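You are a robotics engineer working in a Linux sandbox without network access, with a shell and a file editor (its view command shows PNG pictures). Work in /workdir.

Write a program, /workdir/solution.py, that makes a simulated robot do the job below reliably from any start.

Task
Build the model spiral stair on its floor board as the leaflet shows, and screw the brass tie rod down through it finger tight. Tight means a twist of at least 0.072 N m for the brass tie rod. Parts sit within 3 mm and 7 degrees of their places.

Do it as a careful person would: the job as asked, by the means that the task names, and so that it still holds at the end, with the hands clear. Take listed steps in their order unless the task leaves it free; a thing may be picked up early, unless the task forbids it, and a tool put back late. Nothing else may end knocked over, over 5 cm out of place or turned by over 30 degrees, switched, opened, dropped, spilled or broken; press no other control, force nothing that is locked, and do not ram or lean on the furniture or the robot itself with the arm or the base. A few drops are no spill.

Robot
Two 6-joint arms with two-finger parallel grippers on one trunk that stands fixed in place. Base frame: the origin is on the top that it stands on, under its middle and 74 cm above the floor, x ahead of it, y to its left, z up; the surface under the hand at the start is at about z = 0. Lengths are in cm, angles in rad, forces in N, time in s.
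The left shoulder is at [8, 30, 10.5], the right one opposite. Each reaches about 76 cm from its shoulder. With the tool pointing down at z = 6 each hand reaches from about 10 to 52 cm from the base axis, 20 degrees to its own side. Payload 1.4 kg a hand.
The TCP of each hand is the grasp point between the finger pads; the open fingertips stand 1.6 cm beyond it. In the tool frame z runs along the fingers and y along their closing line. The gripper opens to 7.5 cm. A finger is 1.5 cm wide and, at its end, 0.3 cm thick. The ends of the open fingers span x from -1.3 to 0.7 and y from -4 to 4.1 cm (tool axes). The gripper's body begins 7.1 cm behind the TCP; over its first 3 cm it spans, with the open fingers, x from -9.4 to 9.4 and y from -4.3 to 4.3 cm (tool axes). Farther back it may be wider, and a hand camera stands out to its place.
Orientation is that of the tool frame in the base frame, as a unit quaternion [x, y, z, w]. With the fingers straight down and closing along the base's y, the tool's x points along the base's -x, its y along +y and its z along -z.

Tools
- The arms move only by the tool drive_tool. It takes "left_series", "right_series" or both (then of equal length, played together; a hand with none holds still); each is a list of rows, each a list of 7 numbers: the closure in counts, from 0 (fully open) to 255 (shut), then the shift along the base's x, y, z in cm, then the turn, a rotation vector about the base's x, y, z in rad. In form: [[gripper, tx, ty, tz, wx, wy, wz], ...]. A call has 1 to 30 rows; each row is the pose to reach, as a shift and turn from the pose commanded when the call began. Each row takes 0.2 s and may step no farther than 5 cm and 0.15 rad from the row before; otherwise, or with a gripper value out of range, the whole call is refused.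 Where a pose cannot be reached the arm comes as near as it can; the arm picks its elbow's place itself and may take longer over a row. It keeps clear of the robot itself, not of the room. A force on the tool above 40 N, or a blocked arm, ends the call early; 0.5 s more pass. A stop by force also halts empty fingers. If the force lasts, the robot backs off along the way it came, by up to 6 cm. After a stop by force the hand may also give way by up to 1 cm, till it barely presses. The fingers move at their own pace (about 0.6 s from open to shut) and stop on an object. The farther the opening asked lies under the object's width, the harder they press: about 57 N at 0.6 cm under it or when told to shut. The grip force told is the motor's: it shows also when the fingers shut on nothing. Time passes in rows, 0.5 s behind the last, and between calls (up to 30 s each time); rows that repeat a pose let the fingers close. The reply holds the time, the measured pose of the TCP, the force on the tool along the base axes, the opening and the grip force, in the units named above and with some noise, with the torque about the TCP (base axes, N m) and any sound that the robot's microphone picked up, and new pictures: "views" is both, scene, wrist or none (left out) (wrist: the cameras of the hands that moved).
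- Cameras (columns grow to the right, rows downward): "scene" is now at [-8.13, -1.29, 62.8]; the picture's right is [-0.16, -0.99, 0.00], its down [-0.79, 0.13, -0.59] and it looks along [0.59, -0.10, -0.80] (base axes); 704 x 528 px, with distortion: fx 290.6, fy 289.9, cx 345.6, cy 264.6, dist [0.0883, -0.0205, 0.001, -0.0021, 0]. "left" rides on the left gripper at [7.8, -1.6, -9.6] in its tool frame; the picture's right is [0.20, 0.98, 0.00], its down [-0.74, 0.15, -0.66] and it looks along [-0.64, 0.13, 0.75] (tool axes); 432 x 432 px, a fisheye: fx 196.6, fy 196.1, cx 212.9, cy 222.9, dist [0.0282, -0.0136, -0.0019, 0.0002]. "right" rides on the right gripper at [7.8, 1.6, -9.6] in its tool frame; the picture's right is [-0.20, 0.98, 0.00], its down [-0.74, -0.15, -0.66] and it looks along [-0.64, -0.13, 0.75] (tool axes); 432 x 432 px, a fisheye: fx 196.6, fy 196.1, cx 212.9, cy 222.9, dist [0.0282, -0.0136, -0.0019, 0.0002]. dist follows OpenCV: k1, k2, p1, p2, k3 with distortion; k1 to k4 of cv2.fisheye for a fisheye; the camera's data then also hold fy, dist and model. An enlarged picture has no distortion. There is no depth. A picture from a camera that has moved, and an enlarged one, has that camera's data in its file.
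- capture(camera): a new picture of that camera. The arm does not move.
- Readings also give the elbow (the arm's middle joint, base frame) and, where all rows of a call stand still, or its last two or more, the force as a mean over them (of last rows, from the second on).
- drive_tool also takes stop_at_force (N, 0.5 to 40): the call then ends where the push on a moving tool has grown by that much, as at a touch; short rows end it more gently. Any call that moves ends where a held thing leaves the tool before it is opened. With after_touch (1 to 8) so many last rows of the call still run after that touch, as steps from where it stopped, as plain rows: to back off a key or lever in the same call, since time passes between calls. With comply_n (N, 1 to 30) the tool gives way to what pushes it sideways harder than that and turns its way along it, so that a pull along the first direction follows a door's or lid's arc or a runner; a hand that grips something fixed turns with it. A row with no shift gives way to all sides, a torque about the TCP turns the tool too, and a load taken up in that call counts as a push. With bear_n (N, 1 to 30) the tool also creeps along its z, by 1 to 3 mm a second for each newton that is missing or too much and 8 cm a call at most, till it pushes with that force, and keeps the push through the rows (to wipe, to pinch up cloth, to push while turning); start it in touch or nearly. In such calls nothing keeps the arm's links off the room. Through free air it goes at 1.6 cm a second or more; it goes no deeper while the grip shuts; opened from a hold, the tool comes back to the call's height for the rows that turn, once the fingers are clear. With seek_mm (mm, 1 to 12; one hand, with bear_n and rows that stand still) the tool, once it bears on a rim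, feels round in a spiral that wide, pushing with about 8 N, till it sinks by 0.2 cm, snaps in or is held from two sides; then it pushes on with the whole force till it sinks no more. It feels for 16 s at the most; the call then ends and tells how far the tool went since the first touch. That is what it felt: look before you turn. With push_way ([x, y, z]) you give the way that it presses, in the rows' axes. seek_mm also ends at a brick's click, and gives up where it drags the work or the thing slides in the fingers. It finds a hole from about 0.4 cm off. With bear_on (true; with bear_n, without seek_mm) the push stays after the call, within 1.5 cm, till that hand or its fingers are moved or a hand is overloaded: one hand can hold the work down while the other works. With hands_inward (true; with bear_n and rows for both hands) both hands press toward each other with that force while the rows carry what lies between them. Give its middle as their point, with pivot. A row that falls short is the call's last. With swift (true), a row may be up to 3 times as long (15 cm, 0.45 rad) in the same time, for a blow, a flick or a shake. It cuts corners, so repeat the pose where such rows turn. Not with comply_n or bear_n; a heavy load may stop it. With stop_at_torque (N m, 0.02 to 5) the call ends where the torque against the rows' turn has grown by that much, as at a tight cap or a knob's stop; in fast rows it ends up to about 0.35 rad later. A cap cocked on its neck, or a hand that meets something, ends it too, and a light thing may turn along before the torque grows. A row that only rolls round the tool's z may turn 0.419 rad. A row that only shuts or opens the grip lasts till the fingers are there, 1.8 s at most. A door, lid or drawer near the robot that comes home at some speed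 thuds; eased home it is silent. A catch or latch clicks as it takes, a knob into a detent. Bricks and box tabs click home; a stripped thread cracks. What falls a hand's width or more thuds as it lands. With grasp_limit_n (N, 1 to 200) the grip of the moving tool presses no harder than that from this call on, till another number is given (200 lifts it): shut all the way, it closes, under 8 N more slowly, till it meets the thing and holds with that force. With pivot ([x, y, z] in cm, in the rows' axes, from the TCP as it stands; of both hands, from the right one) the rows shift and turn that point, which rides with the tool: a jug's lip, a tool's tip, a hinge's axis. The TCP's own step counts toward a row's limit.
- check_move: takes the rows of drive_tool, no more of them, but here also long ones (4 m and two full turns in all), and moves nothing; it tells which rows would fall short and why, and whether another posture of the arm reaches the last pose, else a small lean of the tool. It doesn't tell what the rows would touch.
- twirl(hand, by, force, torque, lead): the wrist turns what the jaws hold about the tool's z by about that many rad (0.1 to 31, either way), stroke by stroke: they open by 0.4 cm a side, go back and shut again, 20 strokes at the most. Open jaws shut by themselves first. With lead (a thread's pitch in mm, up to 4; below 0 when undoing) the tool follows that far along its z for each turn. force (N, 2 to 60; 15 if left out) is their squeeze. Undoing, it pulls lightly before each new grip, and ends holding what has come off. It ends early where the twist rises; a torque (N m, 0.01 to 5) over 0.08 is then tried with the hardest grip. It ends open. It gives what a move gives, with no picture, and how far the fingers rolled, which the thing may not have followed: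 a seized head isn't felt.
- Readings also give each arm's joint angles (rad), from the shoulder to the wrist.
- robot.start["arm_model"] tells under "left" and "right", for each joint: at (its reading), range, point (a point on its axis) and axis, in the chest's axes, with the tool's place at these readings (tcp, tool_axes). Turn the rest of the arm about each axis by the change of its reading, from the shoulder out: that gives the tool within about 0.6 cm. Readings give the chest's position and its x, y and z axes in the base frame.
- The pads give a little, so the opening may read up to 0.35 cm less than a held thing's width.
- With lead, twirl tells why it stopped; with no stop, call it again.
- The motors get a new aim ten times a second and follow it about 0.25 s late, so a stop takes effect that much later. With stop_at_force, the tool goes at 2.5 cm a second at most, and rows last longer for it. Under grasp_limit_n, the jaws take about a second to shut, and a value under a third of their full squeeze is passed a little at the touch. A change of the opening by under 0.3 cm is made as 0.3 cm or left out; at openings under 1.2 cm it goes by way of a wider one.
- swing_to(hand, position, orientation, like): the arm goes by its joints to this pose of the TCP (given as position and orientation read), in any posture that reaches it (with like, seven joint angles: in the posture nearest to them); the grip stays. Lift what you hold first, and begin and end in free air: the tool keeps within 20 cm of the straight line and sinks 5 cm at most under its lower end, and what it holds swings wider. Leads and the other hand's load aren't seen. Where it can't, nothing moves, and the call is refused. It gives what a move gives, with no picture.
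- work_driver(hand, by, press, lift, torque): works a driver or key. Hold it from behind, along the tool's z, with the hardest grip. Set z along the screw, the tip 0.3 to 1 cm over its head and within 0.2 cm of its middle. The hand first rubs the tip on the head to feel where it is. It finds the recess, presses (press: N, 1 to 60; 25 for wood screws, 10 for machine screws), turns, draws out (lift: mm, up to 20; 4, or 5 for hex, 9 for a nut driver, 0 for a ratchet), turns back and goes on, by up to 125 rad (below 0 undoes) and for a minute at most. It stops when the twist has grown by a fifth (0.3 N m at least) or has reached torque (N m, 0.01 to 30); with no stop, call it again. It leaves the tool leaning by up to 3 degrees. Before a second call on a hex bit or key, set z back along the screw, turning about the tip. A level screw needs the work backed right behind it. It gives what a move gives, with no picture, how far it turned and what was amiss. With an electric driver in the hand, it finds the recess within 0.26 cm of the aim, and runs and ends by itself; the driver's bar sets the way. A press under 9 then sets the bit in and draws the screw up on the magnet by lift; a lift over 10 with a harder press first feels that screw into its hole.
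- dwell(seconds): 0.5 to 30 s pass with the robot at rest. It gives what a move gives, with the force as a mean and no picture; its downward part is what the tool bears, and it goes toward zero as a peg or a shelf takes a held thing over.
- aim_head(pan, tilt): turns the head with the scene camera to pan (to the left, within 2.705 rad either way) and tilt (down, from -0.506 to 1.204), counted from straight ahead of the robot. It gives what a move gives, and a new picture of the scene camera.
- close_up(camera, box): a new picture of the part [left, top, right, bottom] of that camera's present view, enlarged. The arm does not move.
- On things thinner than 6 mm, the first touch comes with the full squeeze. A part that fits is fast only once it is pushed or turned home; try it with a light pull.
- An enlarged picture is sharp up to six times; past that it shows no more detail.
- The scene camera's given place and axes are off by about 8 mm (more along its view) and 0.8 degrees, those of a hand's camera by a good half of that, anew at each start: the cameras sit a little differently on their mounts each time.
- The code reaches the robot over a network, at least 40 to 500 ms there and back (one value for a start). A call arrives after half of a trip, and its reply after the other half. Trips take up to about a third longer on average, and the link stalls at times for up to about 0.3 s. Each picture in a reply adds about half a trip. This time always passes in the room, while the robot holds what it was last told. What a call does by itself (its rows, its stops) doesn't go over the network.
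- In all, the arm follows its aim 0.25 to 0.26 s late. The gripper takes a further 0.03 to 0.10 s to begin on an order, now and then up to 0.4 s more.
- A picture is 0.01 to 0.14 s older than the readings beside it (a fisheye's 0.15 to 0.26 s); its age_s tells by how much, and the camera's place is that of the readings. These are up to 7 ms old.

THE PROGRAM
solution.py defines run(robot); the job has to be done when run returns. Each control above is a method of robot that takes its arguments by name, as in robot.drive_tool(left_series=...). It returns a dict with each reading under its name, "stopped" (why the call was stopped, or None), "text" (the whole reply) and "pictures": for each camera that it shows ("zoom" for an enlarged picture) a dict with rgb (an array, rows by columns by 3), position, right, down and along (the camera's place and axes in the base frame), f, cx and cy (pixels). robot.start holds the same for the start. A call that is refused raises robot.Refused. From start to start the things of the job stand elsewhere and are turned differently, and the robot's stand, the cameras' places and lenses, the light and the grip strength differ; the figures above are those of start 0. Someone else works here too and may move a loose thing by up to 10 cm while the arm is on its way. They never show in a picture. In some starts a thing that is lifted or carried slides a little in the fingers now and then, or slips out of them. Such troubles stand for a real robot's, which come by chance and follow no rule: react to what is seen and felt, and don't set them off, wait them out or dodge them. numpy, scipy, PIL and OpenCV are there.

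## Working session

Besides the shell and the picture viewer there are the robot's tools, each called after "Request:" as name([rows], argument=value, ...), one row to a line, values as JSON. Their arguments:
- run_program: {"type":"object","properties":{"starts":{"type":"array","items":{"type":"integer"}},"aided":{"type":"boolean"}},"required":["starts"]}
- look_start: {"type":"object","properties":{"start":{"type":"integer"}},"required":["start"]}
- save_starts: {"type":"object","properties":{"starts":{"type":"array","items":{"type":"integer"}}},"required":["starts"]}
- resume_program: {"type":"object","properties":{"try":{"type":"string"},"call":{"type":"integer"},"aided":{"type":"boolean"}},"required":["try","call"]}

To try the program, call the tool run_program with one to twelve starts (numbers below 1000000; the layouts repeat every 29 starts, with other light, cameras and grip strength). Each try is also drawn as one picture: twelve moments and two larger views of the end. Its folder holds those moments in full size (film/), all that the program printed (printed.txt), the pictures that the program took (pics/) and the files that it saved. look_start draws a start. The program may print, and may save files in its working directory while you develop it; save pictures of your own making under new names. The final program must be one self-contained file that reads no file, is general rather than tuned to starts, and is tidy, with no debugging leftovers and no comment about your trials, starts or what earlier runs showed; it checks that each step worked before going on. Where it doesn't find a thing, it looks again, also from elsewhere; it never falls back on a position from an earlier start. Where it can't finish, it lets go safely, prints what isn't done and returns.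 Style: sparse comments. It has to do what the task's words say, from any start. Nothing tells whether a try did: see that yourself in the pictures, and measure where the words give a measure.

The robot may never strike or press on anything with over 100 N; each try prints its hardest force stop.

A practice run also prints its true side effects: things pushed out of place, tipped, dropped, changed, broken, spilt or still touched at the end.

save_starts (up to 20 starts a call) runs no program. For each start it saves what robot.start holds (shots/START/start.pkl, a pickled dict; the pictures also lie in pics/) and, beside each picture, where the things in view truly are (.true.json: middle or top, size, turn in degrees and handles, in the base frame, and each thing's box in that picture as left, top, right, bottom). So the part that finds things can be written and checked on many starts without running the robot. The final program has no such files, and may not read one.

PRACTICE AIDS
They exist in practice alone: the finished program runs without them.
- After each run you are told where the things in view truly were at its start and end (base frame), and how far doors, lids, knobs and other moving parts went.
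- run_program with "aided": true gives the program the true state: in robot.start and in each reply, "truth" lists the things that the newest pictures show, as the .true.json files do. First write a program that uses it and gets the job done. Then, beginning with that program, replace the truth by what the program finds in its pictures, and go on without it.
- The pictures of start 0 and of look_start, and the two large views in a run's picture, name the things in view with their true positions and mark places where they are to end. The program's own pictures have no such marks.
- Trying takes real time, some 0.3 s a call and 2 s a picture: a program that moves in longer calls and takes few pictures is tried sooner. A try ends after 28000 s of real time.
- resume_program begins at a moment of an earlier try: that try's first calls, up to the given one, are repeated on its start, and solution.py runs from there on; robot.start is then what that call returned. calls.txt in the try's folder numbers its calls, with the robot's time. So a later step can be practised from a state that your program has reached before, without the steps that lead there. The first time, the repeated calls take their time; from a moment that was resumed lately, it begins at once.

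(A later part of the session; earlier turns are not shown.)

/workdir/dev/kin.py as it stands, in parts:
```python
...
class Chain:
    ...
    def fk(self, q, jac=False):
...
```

```bash
cd /workdir/dev; cat mod0.py mod1.py base0.py base1.py dbg.py mont.py
```

```text
P0 = dict(R=0.9, H=1.3, a=0.5, hs=0.5, ch=0.1, bore=0.22, Rp=5.7, al=0.26, z0=0.15, z1=0.4, Rb=6.1, rb=0.09, zr=6.0, sl=1.3, rr=0.14, be=0.25, st=np.pi/6, ri=0.0,
          bev=0.03, chz=0.1, ab=0.0, Rr=6.1, R0=5.6, al0=0.25,
          zf=2.0, wz=6.3, wt=1.0, wl=1.5, pH=1.0, fR=1.2, fh=0.1, fh2=0.25, bs=-2.09, mr=4.5, ma=-2.62, mx=1.5, my=1.0, half=9.0, fR2=0.95)
def up(top, side):
    return lambda n: top if n[2] > 0.3 else side
def spigot(P, z, turn):
    return [Solid(turned([(P['a'], z), (P['a'], z + P['hs'] - P['chz']), (P['a'] - P['ch'], z + P['hs'])], 4, turn + np.pi / 4), up(STEEL, BLACK)),
            Solid(turned([(P['bore'], z + P['hs'] - 0.01), (P['bore'], z + P['hs'] + 0.003)], 20), BORE)]
def tread_model(P):
    S = [Solid(turned([(P['R'], 0), (P['R'], P['H'] - P['bev']), (P['R'] - P['bev'], P['H'])]), BLACK)] + spigot(P, P['H'], P['st'])
    def sector(R, al, z0, z1):
        return [polar(R, a, z) for a in np.linspace(-al, al, 7) for z in (z0, z1)] + [[0.6, s * (0.6 * np.tan(al) + P['ri']), z] for s in (-1, 1) for z in (z0, z1)]
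    S.append(Solid(sector(P['Rp'], P['al'], P['z0'], P['z1']), up(WOOD, EDGE)))
    S.append(Solid(sector(P['R0'], P['al0'], 0, P['z0']), BLACK))
    S.append(Solid(tube(polar(P['Rb'], P['ab'], 0.3), polar(P['Rb'], P['ab'], P['zr']), P['rb']), BLACK))
    S.append(Solid(block([P['Rp'] - 0.1, P['Rb'] + 0.12], [-0.13, 0.13], [0, 0.3]), BLACK, outline=False))
    pts = [polar(P['Rr'], a, P['zr'] + P['sl'] * a / (np.pi / 6)) for a in np.linspace(-P['be'], P['be'], 5)]
    S += [Solid(tube(a, b, P['rr']), WOOD) for a, b in zip(pts, pts[1:])]
    return S
def board_model(P):
    h, zf = P['half'], P['zf']
    S = [Solid(block([-h, h], [-h, h], [0, zf]), up(FLOOR, PLINTH)),
         Solid(block([h - P['wt'], h], [-h, h], [zf, P['wz']]), WALL),
         Solid(block([-P['wl'], h - P['wt']], [-h, -h + P['wt']], [zf, P['wz']]), WALL),
         Solid(turned([(P['fR'], zf), (P['fR'], zf + P['fh']), (P['fR2'], zf + P['fh2'])]), BLACK),
         Solid(turned([(P['R'], zf), (P['R'], zf + P['pH'])]), BLACK)] + spigot(P, zf + P['pH'], P['bs'] - np.pi/2)
    S.append(Solid(block([P['mr'] - P['mx'], P['mr'] + P['mx']], [-P['my'], P['my']], [zf, zf + 0.02]) @ rz(P['ma'] - np.pi/2).T, RED))
    return S
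F0=dict(xa=0.4,za=1.6,ta=0.17,xb=-0.7,zb=1.5,xc=0.5,yc=0.65,zc=-0.9,xe=0.6,ye=0.29,oe=2.3,ze=-4.8,og=2.3,xf=-7.2,yf=0.47,zf=-4.8,ya=0.0,yb=0.0,k=1.0,xk=0.6)
for k in list(F0): F0[k+'_']=0.0
def finger_model(P0,gap):
    S=[]
    for s in (-1,1):
        P={k:P0[k]+s*P0[k+'_'] for k in P0 if k[-1]!='_'}
        t=(P['zc']-P['zb'])/(P['zf']-P['zb']); xd=P['xb']+t*(P['xf']-P['xb']); yd=P['yb']+t*(P['yf']-P['yb'])
        yi=P['ya']+(P['ye']-P['ya'])*(P['zc']-P['za'])/(P['ze']-P['za'])
        mid=[[P['xc'],yi,P['zc']],[P['xc'],P['yc'],P['zc']],[xd,yd,P['zc']],[xd,yd+0.3,P['zc']]]
        tip=[[P['xa'],P['ya'],P['za']],[P['xa'],P['ta'],P['za']],[P['xb'],P['yb'],P['zb']],[P['xb'],P['yb']+0.15,P['zb']]]
        low=[[P['xe'],P['ye'],P['ze']],[P['xk'],P['oe'],P['ze']],[P['xf'],P['yf'],P['zf']],[P['xf'],2.2,P['zf']]]
        for pts in (tip+mid,mid+low):
            S.append(Solid((np.array(pts)+[0,P['k']*gap/2,0])*[1,s,1],HAND))
        S.append(Solid((block([-8.5,0.7],[0.1,2.5],[-7,-4.6])+[0,gap/2,0])*[1,s,1],HAND,outline=False))
    S.append(Solid(block([-9.4,0.9],[-4.5,4.5],[-10,-6.3]),HAND,outline=False))
    S.append(Solid(turned([(2.9,-22),(2.9,-10)],12)+[-4.4,0,0],HAND,outline=False))
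    return S
L0=dict(Rp=5.6,al=np.radians(37.5),b1=-0.45,b2=0.0,b3=0.45,zr=6.6,z0=5.2,be=0.628,kn=-0.13,zk=6.6,Rb=6.0,bore=0.225,rr=0.133)
def landing_model(P):
    S=[Solid(turned([(1.0,0),(1.0,1.45),(0.95,1.5)]),BLACK),Solid(turned([(P['bore'],1.49),(P['bore'],1.503)],20),BORE)]
    def sector(z0,z1):
        return [polar(P['Rp'],a,z) for a in np.linspace(-P['al'],P['al'],13) for z in (z0,z1)]+[[0.1,0,z0],[0.1,0,z1],[0.0,0,z0],[0,0,z1]]
    S+=[Solid(sector(0.12,0.35),up(WOOD,EDGE)),Solid(sector(0,0.12),BLACK)]
    zz=lambda a: np.interp(a,[-P['be'],P['kn'],P['be']],[P['z0'],P['zk'],P['zr']])
    for k in ('b1','b2','b3'):
        S.append(Solid(tube(polar(P['Rb'],P[k],0.3),polar(P['Rb'],P[k],zz(P[k])),0.09),BLACK))
    pts=[polar(P['Rb'],a,zz(a)) for a in np.r_[np.linspace(-P['be'],P['kn'],5)[:-1],np.linspace(P['kn'],P['be'],7)]]
    S+=[Solid(tube(a,b,P['rr']),WOOD) for a,b in zip(pts,pts[1:])]
    return S
K0=dict(rs=0.18,rk=0.78,z0=15.6,z1=16.7,z2=17.0,rn=0.25,rf=0.42,zf=17.55,zt=18.0,cb=0.1)
def rod_model(P):
    z=P['zf']; r=P['rf']
    return [Solid(turned([(P['rs'],0),(P['rs'],P['z0'])],16),BRASS),
            Solid(turned([(P['rk']-P['cb'],P['z0']),(P['rk'],P['z0']+P['cb']),(P['rk'],P['z1']),(P['rn'],P['z2'])],24),BRASS),
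            Solid(turned([(P['rn'],z-0.85*r),(0.92*r,z-0.4*r),(r,z),(0.8*r,z+0.55*r),(0.12,P['zt'])],24),BRASS)]
import pickle, time
np.set_printoptions(precision=2, suppress=True, linewidth=200)
DOWN = np.diag([-1, 1, -1.])
def grasp_rot(yaw, tilt):
    return rz(yaw) @ rot([0, -tilt, 0]) @ DOWN

class Bot:
    def __init__(self, robot):
        self.r = robot
        self.last = robot.start
        self.grip = {'left': 0, 'right': 0}
        self.log = []
        self.shots = []
    def tcp(self, h):
        return pose(Rot.from_quat(self.last[h + '_orientation']).as_matrix(), self.last[h + '_position'])
    def drive(self, h, rows, **kw):
        self.last = self.r.drive_tool(**{h + '_series': rows}, **kw)
        self.log.append((h, rows, kw, {k: v for k, v in self.last.items() if k != 'pictures'}))
        if self.last['stopped']: print('STOP', self.last['stopped'])
        return self.last
    def shift(self, h, d, w=(0, 0, 0), step=3.0, turn=0.13, hold=1, **kw):
        d, w = np.array(d, float), np.array(w, float)
        n = int(max(1, np.ceil(np.linalg.norm(d) / step), np.ceil(np.linalg.norm(w) / turn)))
        rows = [[self.grip[h], *(d * (i + 1) / n), *(w * (i + 1) / n)] for i in range(n)]
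        rows += [rows[-1]] * hold
        return self.drive(h, [[float(x) for x in r] for r in rows], **kw)
    def err(self, h, T):
        C = self.tcp(h)
        return T[:3, 3] - C[:3, 3], rotvec(T[:3, :3] @ C[:3, :3].T)
    def goto(self, h, T, n=1, **kw):
        for i in range(n):
            self.shift(h, *self.err(h, T), **kw)
            d, w = self.err(h, T)
            print('  goto', h, i, 'err', d, np.degrees(w), 'F', self.last[h + '_contact_force'], 'M', self.last[h + '_wrist_torque'], 't', self.last['t'])
    def snap(self, cam, box=None, tag=''):
        r = self.r.capture(camera=cam) if box is None else self.r.close_up(camera=cam, box=[int(b) for b in box])
        p = dict(r['pictures'][cam if box is None else 'zoom'])
        p.update(cam=cam, tag=tag, truth=r.get('truth'), state={k: v for k, v in self.last.items() if k not in ('pictures', 'truth')})
        self.shots.append(p)
        return p
    def save(self):
        pickle.dump((self.log, self.shots), open('data.pkl', 'wb'))

def project(p, X):
    c = np.array([p['right'], p['down'], p['along']]) @ (np.array(X, float) - p['position'])
    if p.get('model') == 'fisheye':
        u = cv2.fisheye.projectPoints(c.reshape(1, 1, 3), np.zeros(3), np.zeros(3), np.array([[p['f'], 0, p['cx']], [0, p['fy'], p['cy']], [0, 0, 1]]), np.array(p['dist'], float))[0]
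    else:
        u = cv2.projectPoints(c.reshape(1, 1, 3), np.zeros(3), np.zeros(3), np.array([[p['f'], 0, p['cx']], [0, p.get('fy', p['f']), p['cy']], [0, 0, 1]]), np.array(p.get('dist', [0]*5), float))[0]
    return u.ravel()
def box(u, half):
    return [u[0] - half, u[1] - half, u[0] + half, u[1] + half]
class JArm:
    def __init__(self, b, h):
        self.b, self.h = b, h
        self.ch = Chain(b.r.start['arm_model'][h], np.array([0, 0, 10.5]))
        self.qc = self.ch.at.copy()
        self.C = self.ch.fk(self.qc)
    def q(self):
        r = self.b.last
        q = np.array(r[self.h + '_joint angles'])[Chain.USED]
        F, J, _ = self.ch.fk(q, True)
        e = np.array(r[self.h + '_position']) - F[:3, 3]
        J = J[:3]
        return q + J.T @ np.linalg.solve(J @ J.T + 300 * np.eye(3), e)
    def play(self, qs, **kw):
        rows = []
        for q in qs:
            T = self.ch.fk(q)
            rows.append([self.b.grip[self.h], *map(float, T[:3, 3] - self.C[:3, 3]), *map(float, rotvec(T[:3, :3] @ self.C[:3, :3].T))])
        r = self.b.drive(self.h, rows, **kw)
        self.C, self.qc = T, np.array(q)
        return r
    def line(self, T, step=3.0, turn=0.13, **kw):
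        d, w = T[:3, 3] - self.C[:3, 3], rotvec(T[:3, :3] @ self.C[:3, :3].T)
        n = int(max(1, np.ceil(np.linalg.norm(d) / step), np.ceil(np.linalg.norm(w) / turn)))
        qs, q = [], self.qc
        for i in range(n):
            s = (i + 1) / n
            q = self.ch.ik(pose(rot(w * s) @ self.C[:3, :3], self.C[:3, 3] + d * s), q)
            assert q is not None and (q > self.ch.lo).all() and (q < self.ch.hi).all(), (q, T)
            qs.append(q)
        return self.play(qs + [q], **kw)
    def tau(self):
        r = self.b.last
        J = self.ch.fk(self.q(), True)[1]; J[:3] /= 100
        return J.T @ np.r_[r[self.h + '_contact_force'], r[self.h + '_wrist_torque']]
def mr(x): return np.round(1000 * x, 1)
def draw(view, bodies, k=1, hidden=()):
    im = cv2.resize(np.ascontiguousarray(view.rgb[:, :, ::-1]).astype(np.uint8), None, fx=k, fy=k, interpolation=cv2.INTER_CUBIC)
    for i, (S, T) in enumerate(bodies):
        c = contour(S, T, view, [b for j, b in enumerate(bodies) if j != i] + list(hidden), 4.0 / min(k,1.5))
        if not c: continue
        uv = view.project(c['local'] @ T[:3, :3].T + T[:3, 3])
        off, st = find_edges(view, uv, c['normal'], c['step'], 3)
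        for u, o, s in zip(uv, off, st):
            cv2.circle(im, tuple(np.round(((u + 0.5) * k - 0.5) * 16).astype(int)), 16, (0, 255, 0) if abs(o) < 1.3 and s > 7 else (255, 0, 255), -1, cv2.LINE_AA, 4)
    return im
def sheet(ims, path, cols=3):
    H = max(i.shape[0] for i in ims); W = max(i.shape[1] for i in ims)
    ims = [np.pad(i, ((0, H - i.shape[0]), (0, W - i.shape[1]), (0, 0))) for i in ims]
    while len(ims) % cols: ims.append(np.zeros_like(ims[0]))
    cv2.imwrite(path, np.vstack([np.hstack(ims[i:i + cols]) for i in range(0, len(ims), cols)]))
import sys, cv2, numpy as np
out, cols, size = sys.argv[1], int(sys.argv[2]), int(sys.argv[3])
ims=[]
for f in sys.argv[4:]:
    im=cv2.imread(f); s=size/max(im.shape[:2])
    im=cv2.resize(im,None,fx=s,fy=s,interpolation=cv2.INTER_AREA if s<1 else cv2.INTER_CUBIC)
    cv2.putText(im,f.split('/')[-1][:-4],(3,14),0,0.45,(0,255,255),1)
    ims.append(im)
H=max(i.shape[0] for i in ims); W=max(i.shape[1] for i in ims)
ims=[np.pad(i,((0,H-i.shape[0]),(0,W-i.shape[1]),(0,0))) for i in ims]
while len(ims)%cols: ims.append(np.zeros_like(ims[0]))
cv2.imwrite(out,np.vstack([np.hstack(ims[i:i+cols]) for i in range(0,len(ims),cols)]))
```

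View /workdir/start0/pics/000_scene.png

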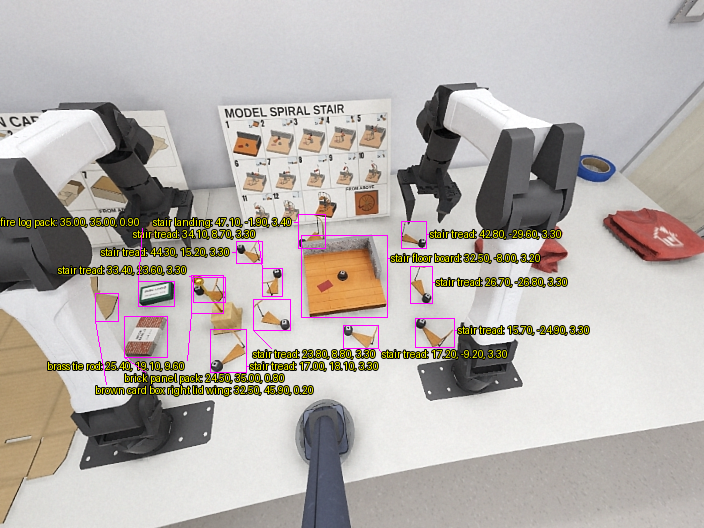

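```bash
cd /workdir/dev; cat exp2.py exp3.py calib.py; python3 -c "
import pickle
P=pickle.load(open('P2.pkl','rb'))
print({k:round(float(v),3) for k,v in P[0].items()})
"; cat ../shots/0/pics/*scene*.true.json | head -c 3000; ls ../shots/0 ../shots/0/pics
```

```text
def run(robot):
    b = Bot(robot)
    a = JArm(b, 'right'); L = JArm(b, 'left')
    h = 'right'
    t0=time.time()
    try:
        a.line(pose(grasp_rot(0.6, 0.35), [32, -22, 14]))
        a.line(pose(grasp_rot(0.6, 0.35), [32.5, -8, 11]))
        q0 = a.qc.copy()
        amp = np.array([13, 26, -22, 22, 15, 17]) / 1000
        for rep, lo, hi in [(2, 0.4, 1.2), (1, 0.5, 1.6)]:
          print('dither', rep)
          for c in [0, 3, 6, 3, 0, -3, -6, -6]:
            qs = []
            for i, s in enumerate(np.linspace(hi, lo, 24 // rep)):
                qs += [q0 + c / 1000 + amp * s * (-1) ** i] * rep
            a.play(qs + [q0 + c / 1000])
            print(c, 'q', mr(a.q() - q0), 'c-q', mr(a.qc - a.q()), 'pos', b.tcp(h)[:3, 3], b.last['t'])
            if rep == 2: b.snap(h, None, 'dither')
        for n in (1, 3):
          print('pulse', n)
          for s in [1, -1]:
            for c in [0.5, 0.7, 0.85, 1, 1, 1.15, 1.3, 1.6]:
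                qb = a.q()
                a.play([qb + s * c * amp] * n + [qb])
                print(s * c, 'dq', mr(a.q() - qb), b.last['t'])
            b.snap(h, None, 'pulse')
        hub = np.array([26.7 - 2.6, -26.8 - 0.36, 0.7])
        a.line(pose(grasp_rot(0.6, 0.35), [32, -22, 14]))
        for yaw, tilt, pos in [(0.0, 0.7, [28, -27, 10]), (0.9, 0.6, [28, -25, 9])]:
            a.line(pose(grasp_rot(yaw, tilt), pos))
            p = b.snap(h, None, 'tread')
            b.snap(h, box(project(p, hub + [3, 0, 2]), 75), 'tread')
            b.snap(h, box(project(p, hub + [1, 0, 0]), 36), 'hub')
            b.snap(h, box(project(p, hub + [6, 0.8, 4]), 45), 'rail')
        a.line(pose(grasp_rot(0.6, 0.3), [40, -15, 14]))
        for yaw, tilt, pos in [(1.3, 0.3, [48, -1, 12]), (0.2, 0.1, [46, -3, 10])]:
            try: a.line(pose(grasp_rot(yaw, tilt), pos))
            except AssertionError as e: print('no', e); continue
            p = b.snap(h, None, 'landing')
            b.snap(h, box(project(p, [47, -1.9, 2.5]), 80), 'landing')
        a.line(pose(grasp_rot(0.0, 0.2), [38, -29, 14]))
        h = 'left'
        L.line(pose(grasp_rot(-0.5, 0.6), [38, 28, 26]))
        L.line(pose(grasp_rot(-0.5, 0.6), [27, 19, 24]))
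        p = b.snap(h, None, 'rod')
        b.snap(h, box(project(p, [25.4, 19.1, 17.5]), 36), 'knob')
        b.snap(h, box(project(p, [25.4, 19.1, 5.5]), 50), 'block')
        L.line(pose(grasp_rot(-0.5, 0.87), [27, 19, 23]))
        p = b.snap(h, None, 'rod')
        b.snap(h, box(project(p, [25.4, 19.1, 17.5]), 36), 'knob')
    finally:
        b.save()
        print('real', time.time()-t0)
def run(robot):
    b = Bot(robot)
    a = JArm(b, 'right'); L = JArm(b, 'left')
    t0=time.time()
    try:
        h = 'left'
        L.line(pose(grasp_rot(-0.6, 0.35), [42, 22, 16]))
        for yaw, tilt, pos in [(-0.8, 0.35, [44, 4, 12]), (-1.6, 0.3, [45, 4, 11]), (-0.3, 0.4, [47, 1, 10])]:
            try: L.line(pose(grasp_rot(yaw, tilt), pos))
            except AssertionError as e: print('no', e); continue
            p = b.snap(h, None, 'landing')
            b.snap(h, box(project(p, [47, -1.9, 2.5]), 75), 'landing')
        L.line(pose(grasp_rot(-0.6, 0.35), [42, 22, 16]))
        h = 'right'
        a.line(pose(grasp_rot(0.6, 0.35), [32, -22, 14]))
        a.line(pose(grasp_rot(1.0, 0.4), [47, -4, 13]))
        p = b.snap(h, None, 'landing')
        b.snap(h, box(project(p, [47, -1.9, 2.5]), 75), 'landing')
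        a.line(pose(grasp_rot(0.6, 0.35), [32, -22, 14]))
        a.line(pose(grasp_rot(-0.6, 0.0), [24, -42, 12]))
        a.line(pose(grasp_rot(-0.6, 0.0), [24, -42, 5]))
        for g in [0, 85, 150, 187, 255]:
            b.grip[h] = g
            a.play([a.qc] * 5)
            print(g, b.last['right_finger_gap'])
            b.snap(h, None, 'fingers')
            b.snap(h, [120, 165, 290, 335], 'fingers')
        b.snap(h, [175, 165, 247, 237], 'tips')
        b.grip[h] = 150
        a.line(pose(grasp_rot(-0.6, 0.0), [24, -42, 14]))
        a.line(pose(grasp_rot(0.6, 0.2), [32, -22, 16]))
        a.line(pose(grasp_rot(0.0, 0.35), [30, -5, 18]))
        L.line(pose(grasp_rot(-0.8, 0.6), [42, 18, 25]))
        p = b.snap('scene', None, 'gripper')
        b.snap('scene', box(project(p, [30, -5, 22]), 58), 'gripper')
        a.line(pose(grasp_rot(1.5, 0.35), [30, -8, 18]))
        b.snap('scene', box(project(p, [30, -10, 22]), 58), 'gripper')
        b.snap('left', None, 'gripper')
    finally:
        b.save()
        print('real', time.time()-t0)
def calibrate(make, P, names, groups, reaches, psig=0.3, verbose=True, spacing=3.0):
    """groups: list of [T, views, others]"""
    P = dict(P); P00 = dict(P)
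    for reach in reaches:
        cache = {}
        def models(view):
            key = getattr(view, 'gap', None)
            if key not in cache:
                mk = (lambda Q: make(Q)) if key is None else (lambda Q: make(Q, key))
                S = mk(P); D = []
                for nme in names:
                    Q = dict(P); Q[nme] += 1e-4
                    D.append([(b.points - a.points) / 1e-4 for a, b in zip(S, mk(Q))])
                cache[key] = S, D
            return cache[key]
        obs = []
        for gi, g in enumerate(groups):
            T, views = g[:2]; others = g[2] if len(g) > 2 else []
            for view in views:
                S, D = models(view)
                c = contour(S, T, view, others, spacing)
                if not c: continue
                arm = c['local'] @ T[:3, :3].T
                uv = view.project(arm + T[:3, 3])
                off, st = find_edges(view, uv, c['normal'], c['step'], reach)
                G = np.stack([((view.project(arm + T[:3, 3] + d) - uv) * c['normal']).sum(1) for d in np.eye(3) * 1e-3], 1) * 1e3
                J = np.zeros((len(uv), len(names) + 6 * len(groups)))
                J[:, len(names) + 6 * gi:len(names) + 6 * gi + 6] = np.c_[G, np.cross(arm, G)]
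                GL = G @ T[:3, :3]
                for k, d in enumerate(D):
                    dX = np.array([d[s][e[0]] * (1 - u[0]) + d[s][e[1]] * u[0] for s, e, u in zip(c['solid'], c['ends'], c['share'])])
                    J[:, k] = (GL * dX).sum(1)
                obs.append((J, off, np.clip((st - 5) / 20, 0, 1)))
        J, r, w0 = (np.concatenate(x) for x in zip(*obs))
        x = np.zeros(J.shape[1])
        pr = np.r_[np.full(len(names), 1 / psig ** 2), np.tile([1, 1, 1, 30, 30, 30], len(groups))]
        x0 = np.r_[[P00[n] - P[n] for n in names], np.zeros(6 * len(groups))]
        for scale in np.geomspace(reach * 0.7, max(0.6, reach * 0.2), 6):
            w = w0 / (1 + ((r - J @ x) / scale) ** 2) ** 2 / (4 * scale ** 2)
            H = (J.T * w) @ J + np.diag(pr)
            x = np.linalg.solve(H, J.T @ (w * r) + pr * x0)
        for k, n in enumerate(names): P[n] += x[k]
        for gi, g in enumerate(groups): g[0] = nudge(g[0], x[len(names) + 6 * gi:][:6])
        res = r - J @ x
        if verbose: print('reach', reach, 'inl', np.mean((np.abs(res) < 1.3) & (w0 > .1)).round(3), 'mad', np.median(np.abs(res[w0 > .3])).round(3))
    sd = np.sqrt(np.diag(np.linalg.inv(H)))
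    print(', '.join(f'{n}={P[n]:.3f}(±{s:.3f})' for n, s in zip(names, sd)))
    return P
def aim(T, view, X, uv):
    """turn pose T about the eye so that local point X lands on pixel uv"""
    a = unit(T[:3, :3] @ X + T[:3, 3] - view.eye); b = view.rays([uv])[0]
    R = rot(np.cross(a, b))
    return pose(R @ T[:3, :3], R @ (T[:3, 3] - view.eye) + view.eye)
{'R': 1.002, 'H': 1.532, 'a': 0.507, 'hs': 0.584, 'ch': 0.1, 'bore': 0.229, 'Rp': 5.6, 'al': 0.261, 'z0': 0.123, 'z1': 0.344, 'Rb': 6.009, 'rb': 0.092, 'zr': 5.828, 'sl': 1.5, 'rr': 0.133, 'be': 0.236, 'st': 0.524, 'ri': -0.001, 'bev': 0.087, 'chz': 0.126, 'ab': 0.0, 'Rr': 6.0, 'R0': 5.6, 'al0': 0.263, 'zf': 2.1, 'wz': 6.407, 'wt': 1.004, 'wl': 2.051, 'pH': 1.179, 'fR': 1.294, 'fh': 0.222, 'fh2': 0.25, 'bs': -2.095, 'mr': 5.113, 'ma': -2.705, 'mx': 1.707, 'my': 1.104, 'half': 9.0, 'fR2': 0.95}
{"time_s": 0.0, "things": [{"name": "stair floor board", "centre": [32.5, -8.0, 3.2], "size": [18.0, 18.0, 6.3], "yaw": -90.0, "tilt": 0, "foot_top_z": [0.0, 6.3], "box": [301, 235, 387, 317]}, {"name": "stair tread", "centre": [44.3, 15.2, 3.3], "size": [7.2, 3.2, 6.7], "yaw": -130.0, "tilt": 0, "foot_top_z": [0.0, 6.7], "box": [236, 241, 262, 263]}, {"name": "stair tread", "centre": [15.7, -24.9, 3.3], "size": [7.2, 3.2, 6.7], "yaw": -155.0, "tilt": 0, "foot_top_z": [0.0, 6.7], "box": [415, 318, 454, 347]}, {"name": "stair tread", "centre": [34.1, 8.7, 3.3], "size": [7.2, 3.2, 6.7], "yaw": 165.0, "tilt": 0, "foot_top_z": [0.0, 6.7], "box": [262, 268, 282, 296]}, {"name": "stair tread", "centre": [23.8, 8.8, 3.3], "size": [7.2, 3.2, 6.7], "yaw": 57.0, "tilt": 0, "foot_top_z": [0.0, 6.7], "box": [253, 299, 290, 330]}, {"name": "stair tread", "centre": [17.0, 18.1, 3.3], "size": [7.2, 3.2, 6.7], "yaw": -55.0, "tilt": 0, "foot_top_z":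 [0.0, 6.7], "box": [210, 329, 246, 372]}, {"name": "stair tread", "centre": [42.8, -29.6, 3.3], "size": [7.2, 3.2, 6.7], "yaw": 51.0, "tilt": 0, "foot_top_z": [0.0, 6.7], "box": [401, 221, 426, 248]}, {"name": "stair tread", "centre": [17.2, -9.2, 3.3], "size": [7.2, 3.2, 6.7], "yaw": -127.0, "tilt": 0, "foot_top_z": [0.0, 6.7], "box": [343, 325, 378, 348]}, {"name": "stair tread", "centre": [26.7, -26.8, 3.3], "size": [7.2, 3.2, 6.7], "yaw": 8.0, "tilt": 0, "foot_top_z": [0.0, 6.7], "box": [410, 266, 432, 303]}, {"name": "stair tread", "centre": [33.4, 23.6, 3.3], "size": [7.2, 3.2, 6.7], "yaw": -114.0, "tilt": 0, "foot_top_z": [0.0, 6.7], "box": [193, 277, 225, 302]}, {"name": "stair landing", "centre": [47.1, -1.9, 3.4], "size": [7.2, 6.9, 6.8], "yaw": -101.0, "tilt": 0, "foot_top_z": [0.0, 6.8], "box": [298, 214, 325, 248]}, {"name": "brass tie rod", "centre": [25.4, 19.1, 9.6], "size": [1.6, 1.6, 18.0], "yaw": 90.0, "tilt": 1, "foot_top_z": [0.6, 18.6], "box": [191, 275, 223, 313]}, {"name": "fire log pack", "centre": [35.0, 35.0, 0.9], "size": [6.2, 4.2, 1.7], "yaw": -82.0, "tilt": 0, "foot_top_z": [0.0, 1.7], "box": [138, 281, 174, 306]}, {"name": "brick panel pack", "centre": [24.5, 35.0, 0.8], "size": [8.1, 4.8, 1.6], "yaw": -10.0, "tilt": 0, "foot_top_z": [0.0, 1.6], "box": [124, 316, 167, 357]}, {"name": "brown card box right lid wing", "centre": [32.5, 45.9, 0.2], "handles": [[33.8, 44.3, 0.2]], "moves": "turns", "axis": [-1.0, 0.0, 0.0], "pivot": [32.3, 47.8, 0.2], "now": 0.0, "shut_open": [90.0, 0.0], "box": [95, 293, 118, 321]}, {"name": "brown card box right back ear", "centre": [23.8, 44.8, 0.2], "handles": [[26.0, 45.2, 0.2]], "moves": "turns", "axis": [0.0, -1.0, 0.0], "pivot": [20.9, 44.7, 0.2], "now": 0.0, "shut_open": [90.0, 0.0]}]}../shots/0:
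pics
start.pkl

../shots/0/pics:
000_left.json
000_left.png
000_left.true.json
000_right.json
000_right.png
000_right.true.json
000_scene.json
000_scene.png
000_scene.true.json
```

```bash
cd /workdir/dev; cat > t.py <<'E'
import pickle,numpy as np
np.set_printoptions(precision=3,suppress=True,linewidth=200)
for f in ['kin']: exec(open(f+'.py').read())
for s in (0,3,7):
    S=pickle.load(open(f'../shots/{s}/start.pkl','rb'))
    for h in ('left','right'):
        m=S['arm_model'][h]
        ch=Chain(m,np.array([0,0,10.5]))
        if s==0 and h=='right':
            for k in m: print(k,m[k])
        T,J,P=ch.fk(np.zeros(6),True)
        print(s,h,'at',ch.at,S['chest position'] if 'chest position' in S else [k for k in S])
        print(np.c_[P,J[3:].T]); print(T)
E
python3 t.py; python3 - <<'E'
import json,glob
for s in range(12):
    T=json.load(open(f'/workdir/shots/{s}/pics/000_scene.true.json'))['things']
    print(s,[(t['name'],t['centre'],t.get('size'),t.get('yaw')) for t in T if t['name'] not in ('stair tread',) and 'moves' not in t])
E
```

```text
0 left at [0.011 0.437 1.339 1.37  1.556 0.017] [-0.01, -0.01, 10.49]
[[ 6.    30.     6.41   0.     0.    -1.   ]
 [ 8.    29.993 10.5    0.     1.     0.   ]
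 [ 8.001 30.    36.904  0.     1.    -0.   ]
 [ 1.998 29.998 61.406  0.     1.    -0.   ]
 [-1.949 30.003 68.816 -1.     0.     0.   ]
 [ 2.002 26.481 68.812  0.     1.     0.   ]]
[[ 1.     0.    -0.     6.401]
 [-0.    -0.    -1.    13.376]
 [-0.     1.    -0.    68.808]
 [ 0.     0.     0.     1.   ]]
at [0.01187, 0.45221, 0.0, 1.28735, 1.42279, 1.5591, 0.01641]
range [[-2.58309, 3.01942], [-1.53589, 2.05949], [0.0, 0.0], [0.03491, 3.05433], [-1.53589, 1.53589], [0.03491, 3.10669], [-2.05949, 2.05949]]
point [[6.0, -30.0, -4.09], [8.0, -29.97, 0.0], [8.0, -29.97, 0.0], [19.54, -29.84, 23.75], [44.69, -29.54, 25.55], [48.49, -29.5, 18.07], [44.47, -29.5, 14.62]]
axis [[0.0, 0.0, 1.0], [-0.0118, 0.9999, 0.0], [0.0, 0.0, 0.0], [-0.0118, 0.9999, 0.0], [-0.0118, 0.9999, 0.0], [-0.9997, -0.0118, 0.0208], [-0.0209, 0.0114, -0.9997]]
slides [False, False, False, False, False, False, False]
tcp [39.79, -29.34, 1.62]
tool_axes [[-0.9998, 0.0045, 0.021], [0.0048, 0.9999, 0.0113], [-0.0209, 0.0114, -0.9997]]
0 right at [0.012 0.452 1.287 1.423 1.559 0.016] [-0.01, -0.01, 10.49]
[[  6.    -30.      6.41    0.      0.      1.   ]
 [  8.    -29.994  10.5     0.      1.      0.   ]
 [  8.003 -30.     36.906   0.      1.     -0.   ]
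 [  2.004 -29.996  61.398   0.      1.     -0.   ]
 [ -1.95  -30.001  68.797   1.     -0.     -0.   ]
 [  1.997 -26.468  68.791   0.      1.      0.   ]]
[[  1.      0.      0.      6.405]
 [ -0.      0.      1.    -13.372]
 [  0.     -1.      0.     68.801]
 [  0.      0.      0.      1.   ]]
3 left at [0.01  0.438 1.341 1.372 1.557 0.017] [0.0, 0.0, 10.51]
[[ 6.    30.     6.41   0.     0.    -1.   ]
 [ 8.    29.999 10.5   -0.     1.     0.   ]
 [ 7.996 29.997 36.899 -0.     1.     0.   ]
 [ 1.991 29.999 61.398 -0.     1.     0.   ]
 [-1.965 29.996 68.803 -1.    -0.     0.   ]
 [ 1.993 26.47  68.802  0.     1.     0.   ]]
[[ 1.     0.    -0.     6.393]
 [-0.    -0.    -1.    13.368]
 [-0.     1.    -0.    68.81 ]
 [ 0.     0.     0.     1.   ]]
3 right at [0.009 0.454 1.286 1.421 1.557 0.019] [0.0, 0.0, 10.51]
[[  6.    -30.      6.41    0.      0.      1.   ]
 [  8.    -29.998  10.5    -0.      1.      0.   ]
 [  8.002 -30.002  36.901  -0.      1.     -0.   ]
 [  2.002 -29.999  61.401  -0.      1.     -0.   ]
 [ -1.939 -30.004  68.798   1.      0.      0.   ]
 [  2.004 -26.477  68.8    -0.      1.     -0.   ]]
[[  1.      0.     -0.      6.403]
 [  0.     -0.      1.    -13.379]
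 [  0.     -1.     -0.     68.798]
 [  0.      0.      0.      1.   ]]
7 left at [0.009 0.445 1.265 1.44  1.56  0.016] [0.0, 0.0, 10.51]
[[ 6.    30.     6.41   0.     0.    -1.   ]
 [ 8.    29.998 10.5    0.     1.     0.   ]
 [ 7.995 30.001 36.904  0.     1.     0.   ]
 [ 1.998 30.    61.402  0.     1.     0.   ]
 [-1.957 30.005 68.803 -1.     0.    -0.   ]
 [ 1.997 26.476 68.796  0.     1.     0.   ]]
[[ 1.     0.    -0.     6.39 ]
 [-0.    -0.    -1.    13.382]
 [-0.     1.    -0.    68.801]
 [ 0.     0.     0.     1.   ]]
7 right at [0.009 0.44  1.299 1.412 1.558 0.016] [0.0, 0.0, 10.51]
[[  6.    -30.      6.41    0.      0.      1.   ]
 [  8.    -29.998  10.5    -0.      1.      0.   ]
 [  7.999 -30.     36.902  -0.      1.      0.   ]
 [  1.994 -30.     61.405  -0.      1.     -0.   ]
 [ -1.949 -29.995  68.811   1.      0.     -0.   ]
 [  2.    -26.471  68.819  -0.      1.     -0.   ]]
[[  1.     -0.     -0.      6.396]
 [  0.      0.      1.    -13.37 ]
 [ -0.     -1.      0.     68.812]
 [  0.      0.      0.      1.   ]]
0 [('stair floor board', [32.5, -8.0, 3.2], [18.0, 18.0, 6.3], -90.0), ('stair landing', [47.1, -1.9, 3.4], [7.2, 6.9, 6.8], -101.0), ('brass tie rod', [25.4, 19.1, 9.6], [1.6, 1.6, 18.0], 90.0), ('fire log pack', [35.0, 35.0, 0.9], [6.2, 4.2, 1.7], -82.0), ('brick panel pack', [24.5, 35.0, 0.8], [8.1, 4.8, 1.6], -10.0)]
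1 [('stair floor board', [34.3, 4.5, 3.2], [18.0, 18.0, 6.3], -96.0), ('stair landing', [40.4, -12.4, 3.4], [7.2, 6.9, 6.8], -91.0), ('brass tie rod', [25.4, 39.1, 9.6], [1.6, 1.6, 18.0], 90.0), ('red doll t-shirt', [35.8, -37.8, 2.0], None, None), ('leaflet', [62.4, 14.0, 13.3], [42.0, 19.3, 26.5], -90.0), ('fire log pack', [35.0, 55.0, 0.9], [6.2, 4.2, 1.7], -82.0), ('brick panel pack', [24.5, 55.0, 0.8], [8.1, 4.8, 1.6], -10.0)]
2 [('stair floor board', [32.5, -8.0, 3.2], [18.0, 18.0, 6.3], -90.0), ('stair landing', [40.6, 13.5, 3.4], [7.2, 6.9, 6.8], 7.0), ('brass tie rod', [25.4, 19.1, 9.6], [1.6, 1.6, 18.0], 90.0), ('fire log pack', [35.0, 35.0, 0.9], [6.2, 4.2, 1.7], -82.0), ('brick panel pack', [24.5, 35.0, 0.8], [8.1, 4.8, 1.6], -10.0)]
3 [('stair floor board', [35.0, -8.5, 3.2], [18.0, 18.0, 6.3], -89.0), ('stair landing', [49.4, -27.6, 3.4], [7.2, 6.9, 6.8], -117.0), ('brass tie rod', [25.4, 19.1, 9.6], [1.6, 1.6, 18.0], 90.0), ('fire log pack', [35.0, 35.0, 0.9], [6.2, 4.2, 1.7], -82.0), ('brick panel pack', [24.5, 35.0, 0.8], [8.1, 4.8, 1.6], -10.0)]
4 [('stair floor board', [32.5, 12.0, 3.2], [18.0, 18.0, 6.3], -90.0), ('stair landing', [50.0, -5.6, 3.4], [7.2, 6.9, 6.8], -96.0), ('brass tie rod', [25.4, 39.1, 9.6], [1.6, 1.6, 18.0], 90.0), ('red doll t-shirt', [35.8, -37.8, 2.0], None, None), ('leaflet', [62.4, 14.0, 13.3], [42.0, 19.3, 26.5], -90.0), ('fire log pack', [35.0, 55.0, 0.9], [6.2, 4.2, 1.7], -82.0), ('brick panel pack', [24.5, 55.0, 0.8], [8.1, 4.8, 1.6], -10.0)]
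5 [('stair floor board', [27.6, -9.7, 3.2], [18.0, 18.0, 6.3], -85.0), ('stair landing', [49.7, -30.2, 3.4], [7.2, 6.9, 6.8], -93.0), ('brass tie rod', [25.4, 19.1, 9.6], [1.6, 1.6, 18.0], 90.0), ('fire log pack', [35.0, 35.0, 0.9], [6.2, 4.2, 1.7], -82.0), ('brick panel pack', [24.5, 35.0, 0.8], [8.1, 4.8, 1.6], -10.0)]
6 [('stair floor board', [32.3, 15.0, 3.2], [18.0, 18.0, 6.3], -87.0), ('stair landing', [42.9, -12.0, 3.4], [7.2, 6.9, 6.8], -100.0), ('brass tie rod', [25.4, 39.1, 9.6], [1.6, 1.6, 18.0], 90.0), ('red doll t-shirt', [35.8, -37.8, 2.0], None, None), ('leaflet', [62.6, 14.6, 13.3], [42.0, 19.3, 26.5], -90.0), ('fire log pack', [35.0, 55.0, 0.9], [6.2, 4.2, 1.7], -82.0), ('brick panel pack', [24.5, 55.0, 0.8], [8.1, 4.8, 1.6], -10.0)]
7 [('stair floor board', [30.6, -11.7, 3.2], [18.0, 18.0, 6.3], -90.0), ('stair landing', [44.6, -27.9, 3.4], [7.2, 6.9, 6.8], 171.0), ('brass tie rod', [20.4, 19.1, 9.6], [1.6, 1.6, 18.0], 90.0), ('fire log pack', [30.0, 35.0, 0.9], [6.2, 4.2, 1.7], -82.0), ('brick panel pack', [19.5, 35.0, 0.8], [8.1, 4.8, 1.6], -10.0), ('leaflet', [56.4, 48.5, 13.3], [42.0, 19.3, 26.5], -90.0)]
8 [('stair floor board', [30.8, -8.4, 3.2], [18.0, 18.0, 6.3], -87.0), ('stair landing', [26.3, -31.4, 3.4], [7.2, 6.9, 6.8], 36.0), ('brass tie rod', [25.4, 19.1, 9.6], [1.6, 1.6, 18.0], 90.0), ('fire log pack', [35.0, 35.0, 0.9], [6.2, 4.2, 1.7], -82.0), ('brick panel pack', [24.5, 35.0, 0.8], [8.1, 4.8, 1.6], -10.0)]
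9 [('stair floor board', [31.1, -9.3, 3.2], [18.0, 18.0, 6.3], -88.0), ('stair landing', [48.6, -28.1, 3.4], [7.2, 6.9, 6.8], -112.0), ('brass tie rod', [25.4, 19.1, 9.6], [1.6, 1.6, 18.0], 90.0), ('fire log pack', [35.0, 35.0, 0.9], [6.2, 4.2, 1.7], -82.0), ('brick panel pack', [24.5, 35.0, 0.8], [8.1, 4.8, 1.6], -10.0)]
10 [('stair floor board', [21.4, 12.1, 3.2], [18.0, 18.0, 6.3], -176.0), ('stair landing', [46.1, -3.2, 3.4], [7.2, 6.9, 6.8], 76.0), ('brass tie rod', [25.4, 39.1, 9.6], [1.6, 1.6, 18.0], 90.0), ('red doll t-shirt', [35.8, -37.8, 2.0], None, None), ('leaflet', [61.9, 16.1, 13.3], [42.0, 19.3, 26.5], -89.0), ('fire log pack', [35.0, 55.0, 0.9], [6.2, 4.2, 1.7], -82.0), ('brick panel pack', [24.5, 55.0, 0.8], [8.1, 4.8, 1.6], -10.0)]
11 [('stair floor board', [32.5, -8.0, 3.2], [18.0, 18.0, 6.3], -90.0), ('stair landing', [48.0, -18.1, 3.4], [7.2, 6.9, 6.8], -141.0), ('brass tie rod', [25.4, 19.1, 9.6], [1.6, 1.6, 18.0], 90.0), ('fire log pack', [35.0, 35.0, 0.9], [6.2, 4.2, 1.7], -82.0), ('brick panel pack', [24.5, 35.0, 0.8], [8.1, 4.8, 1.6], -10.0)]
```

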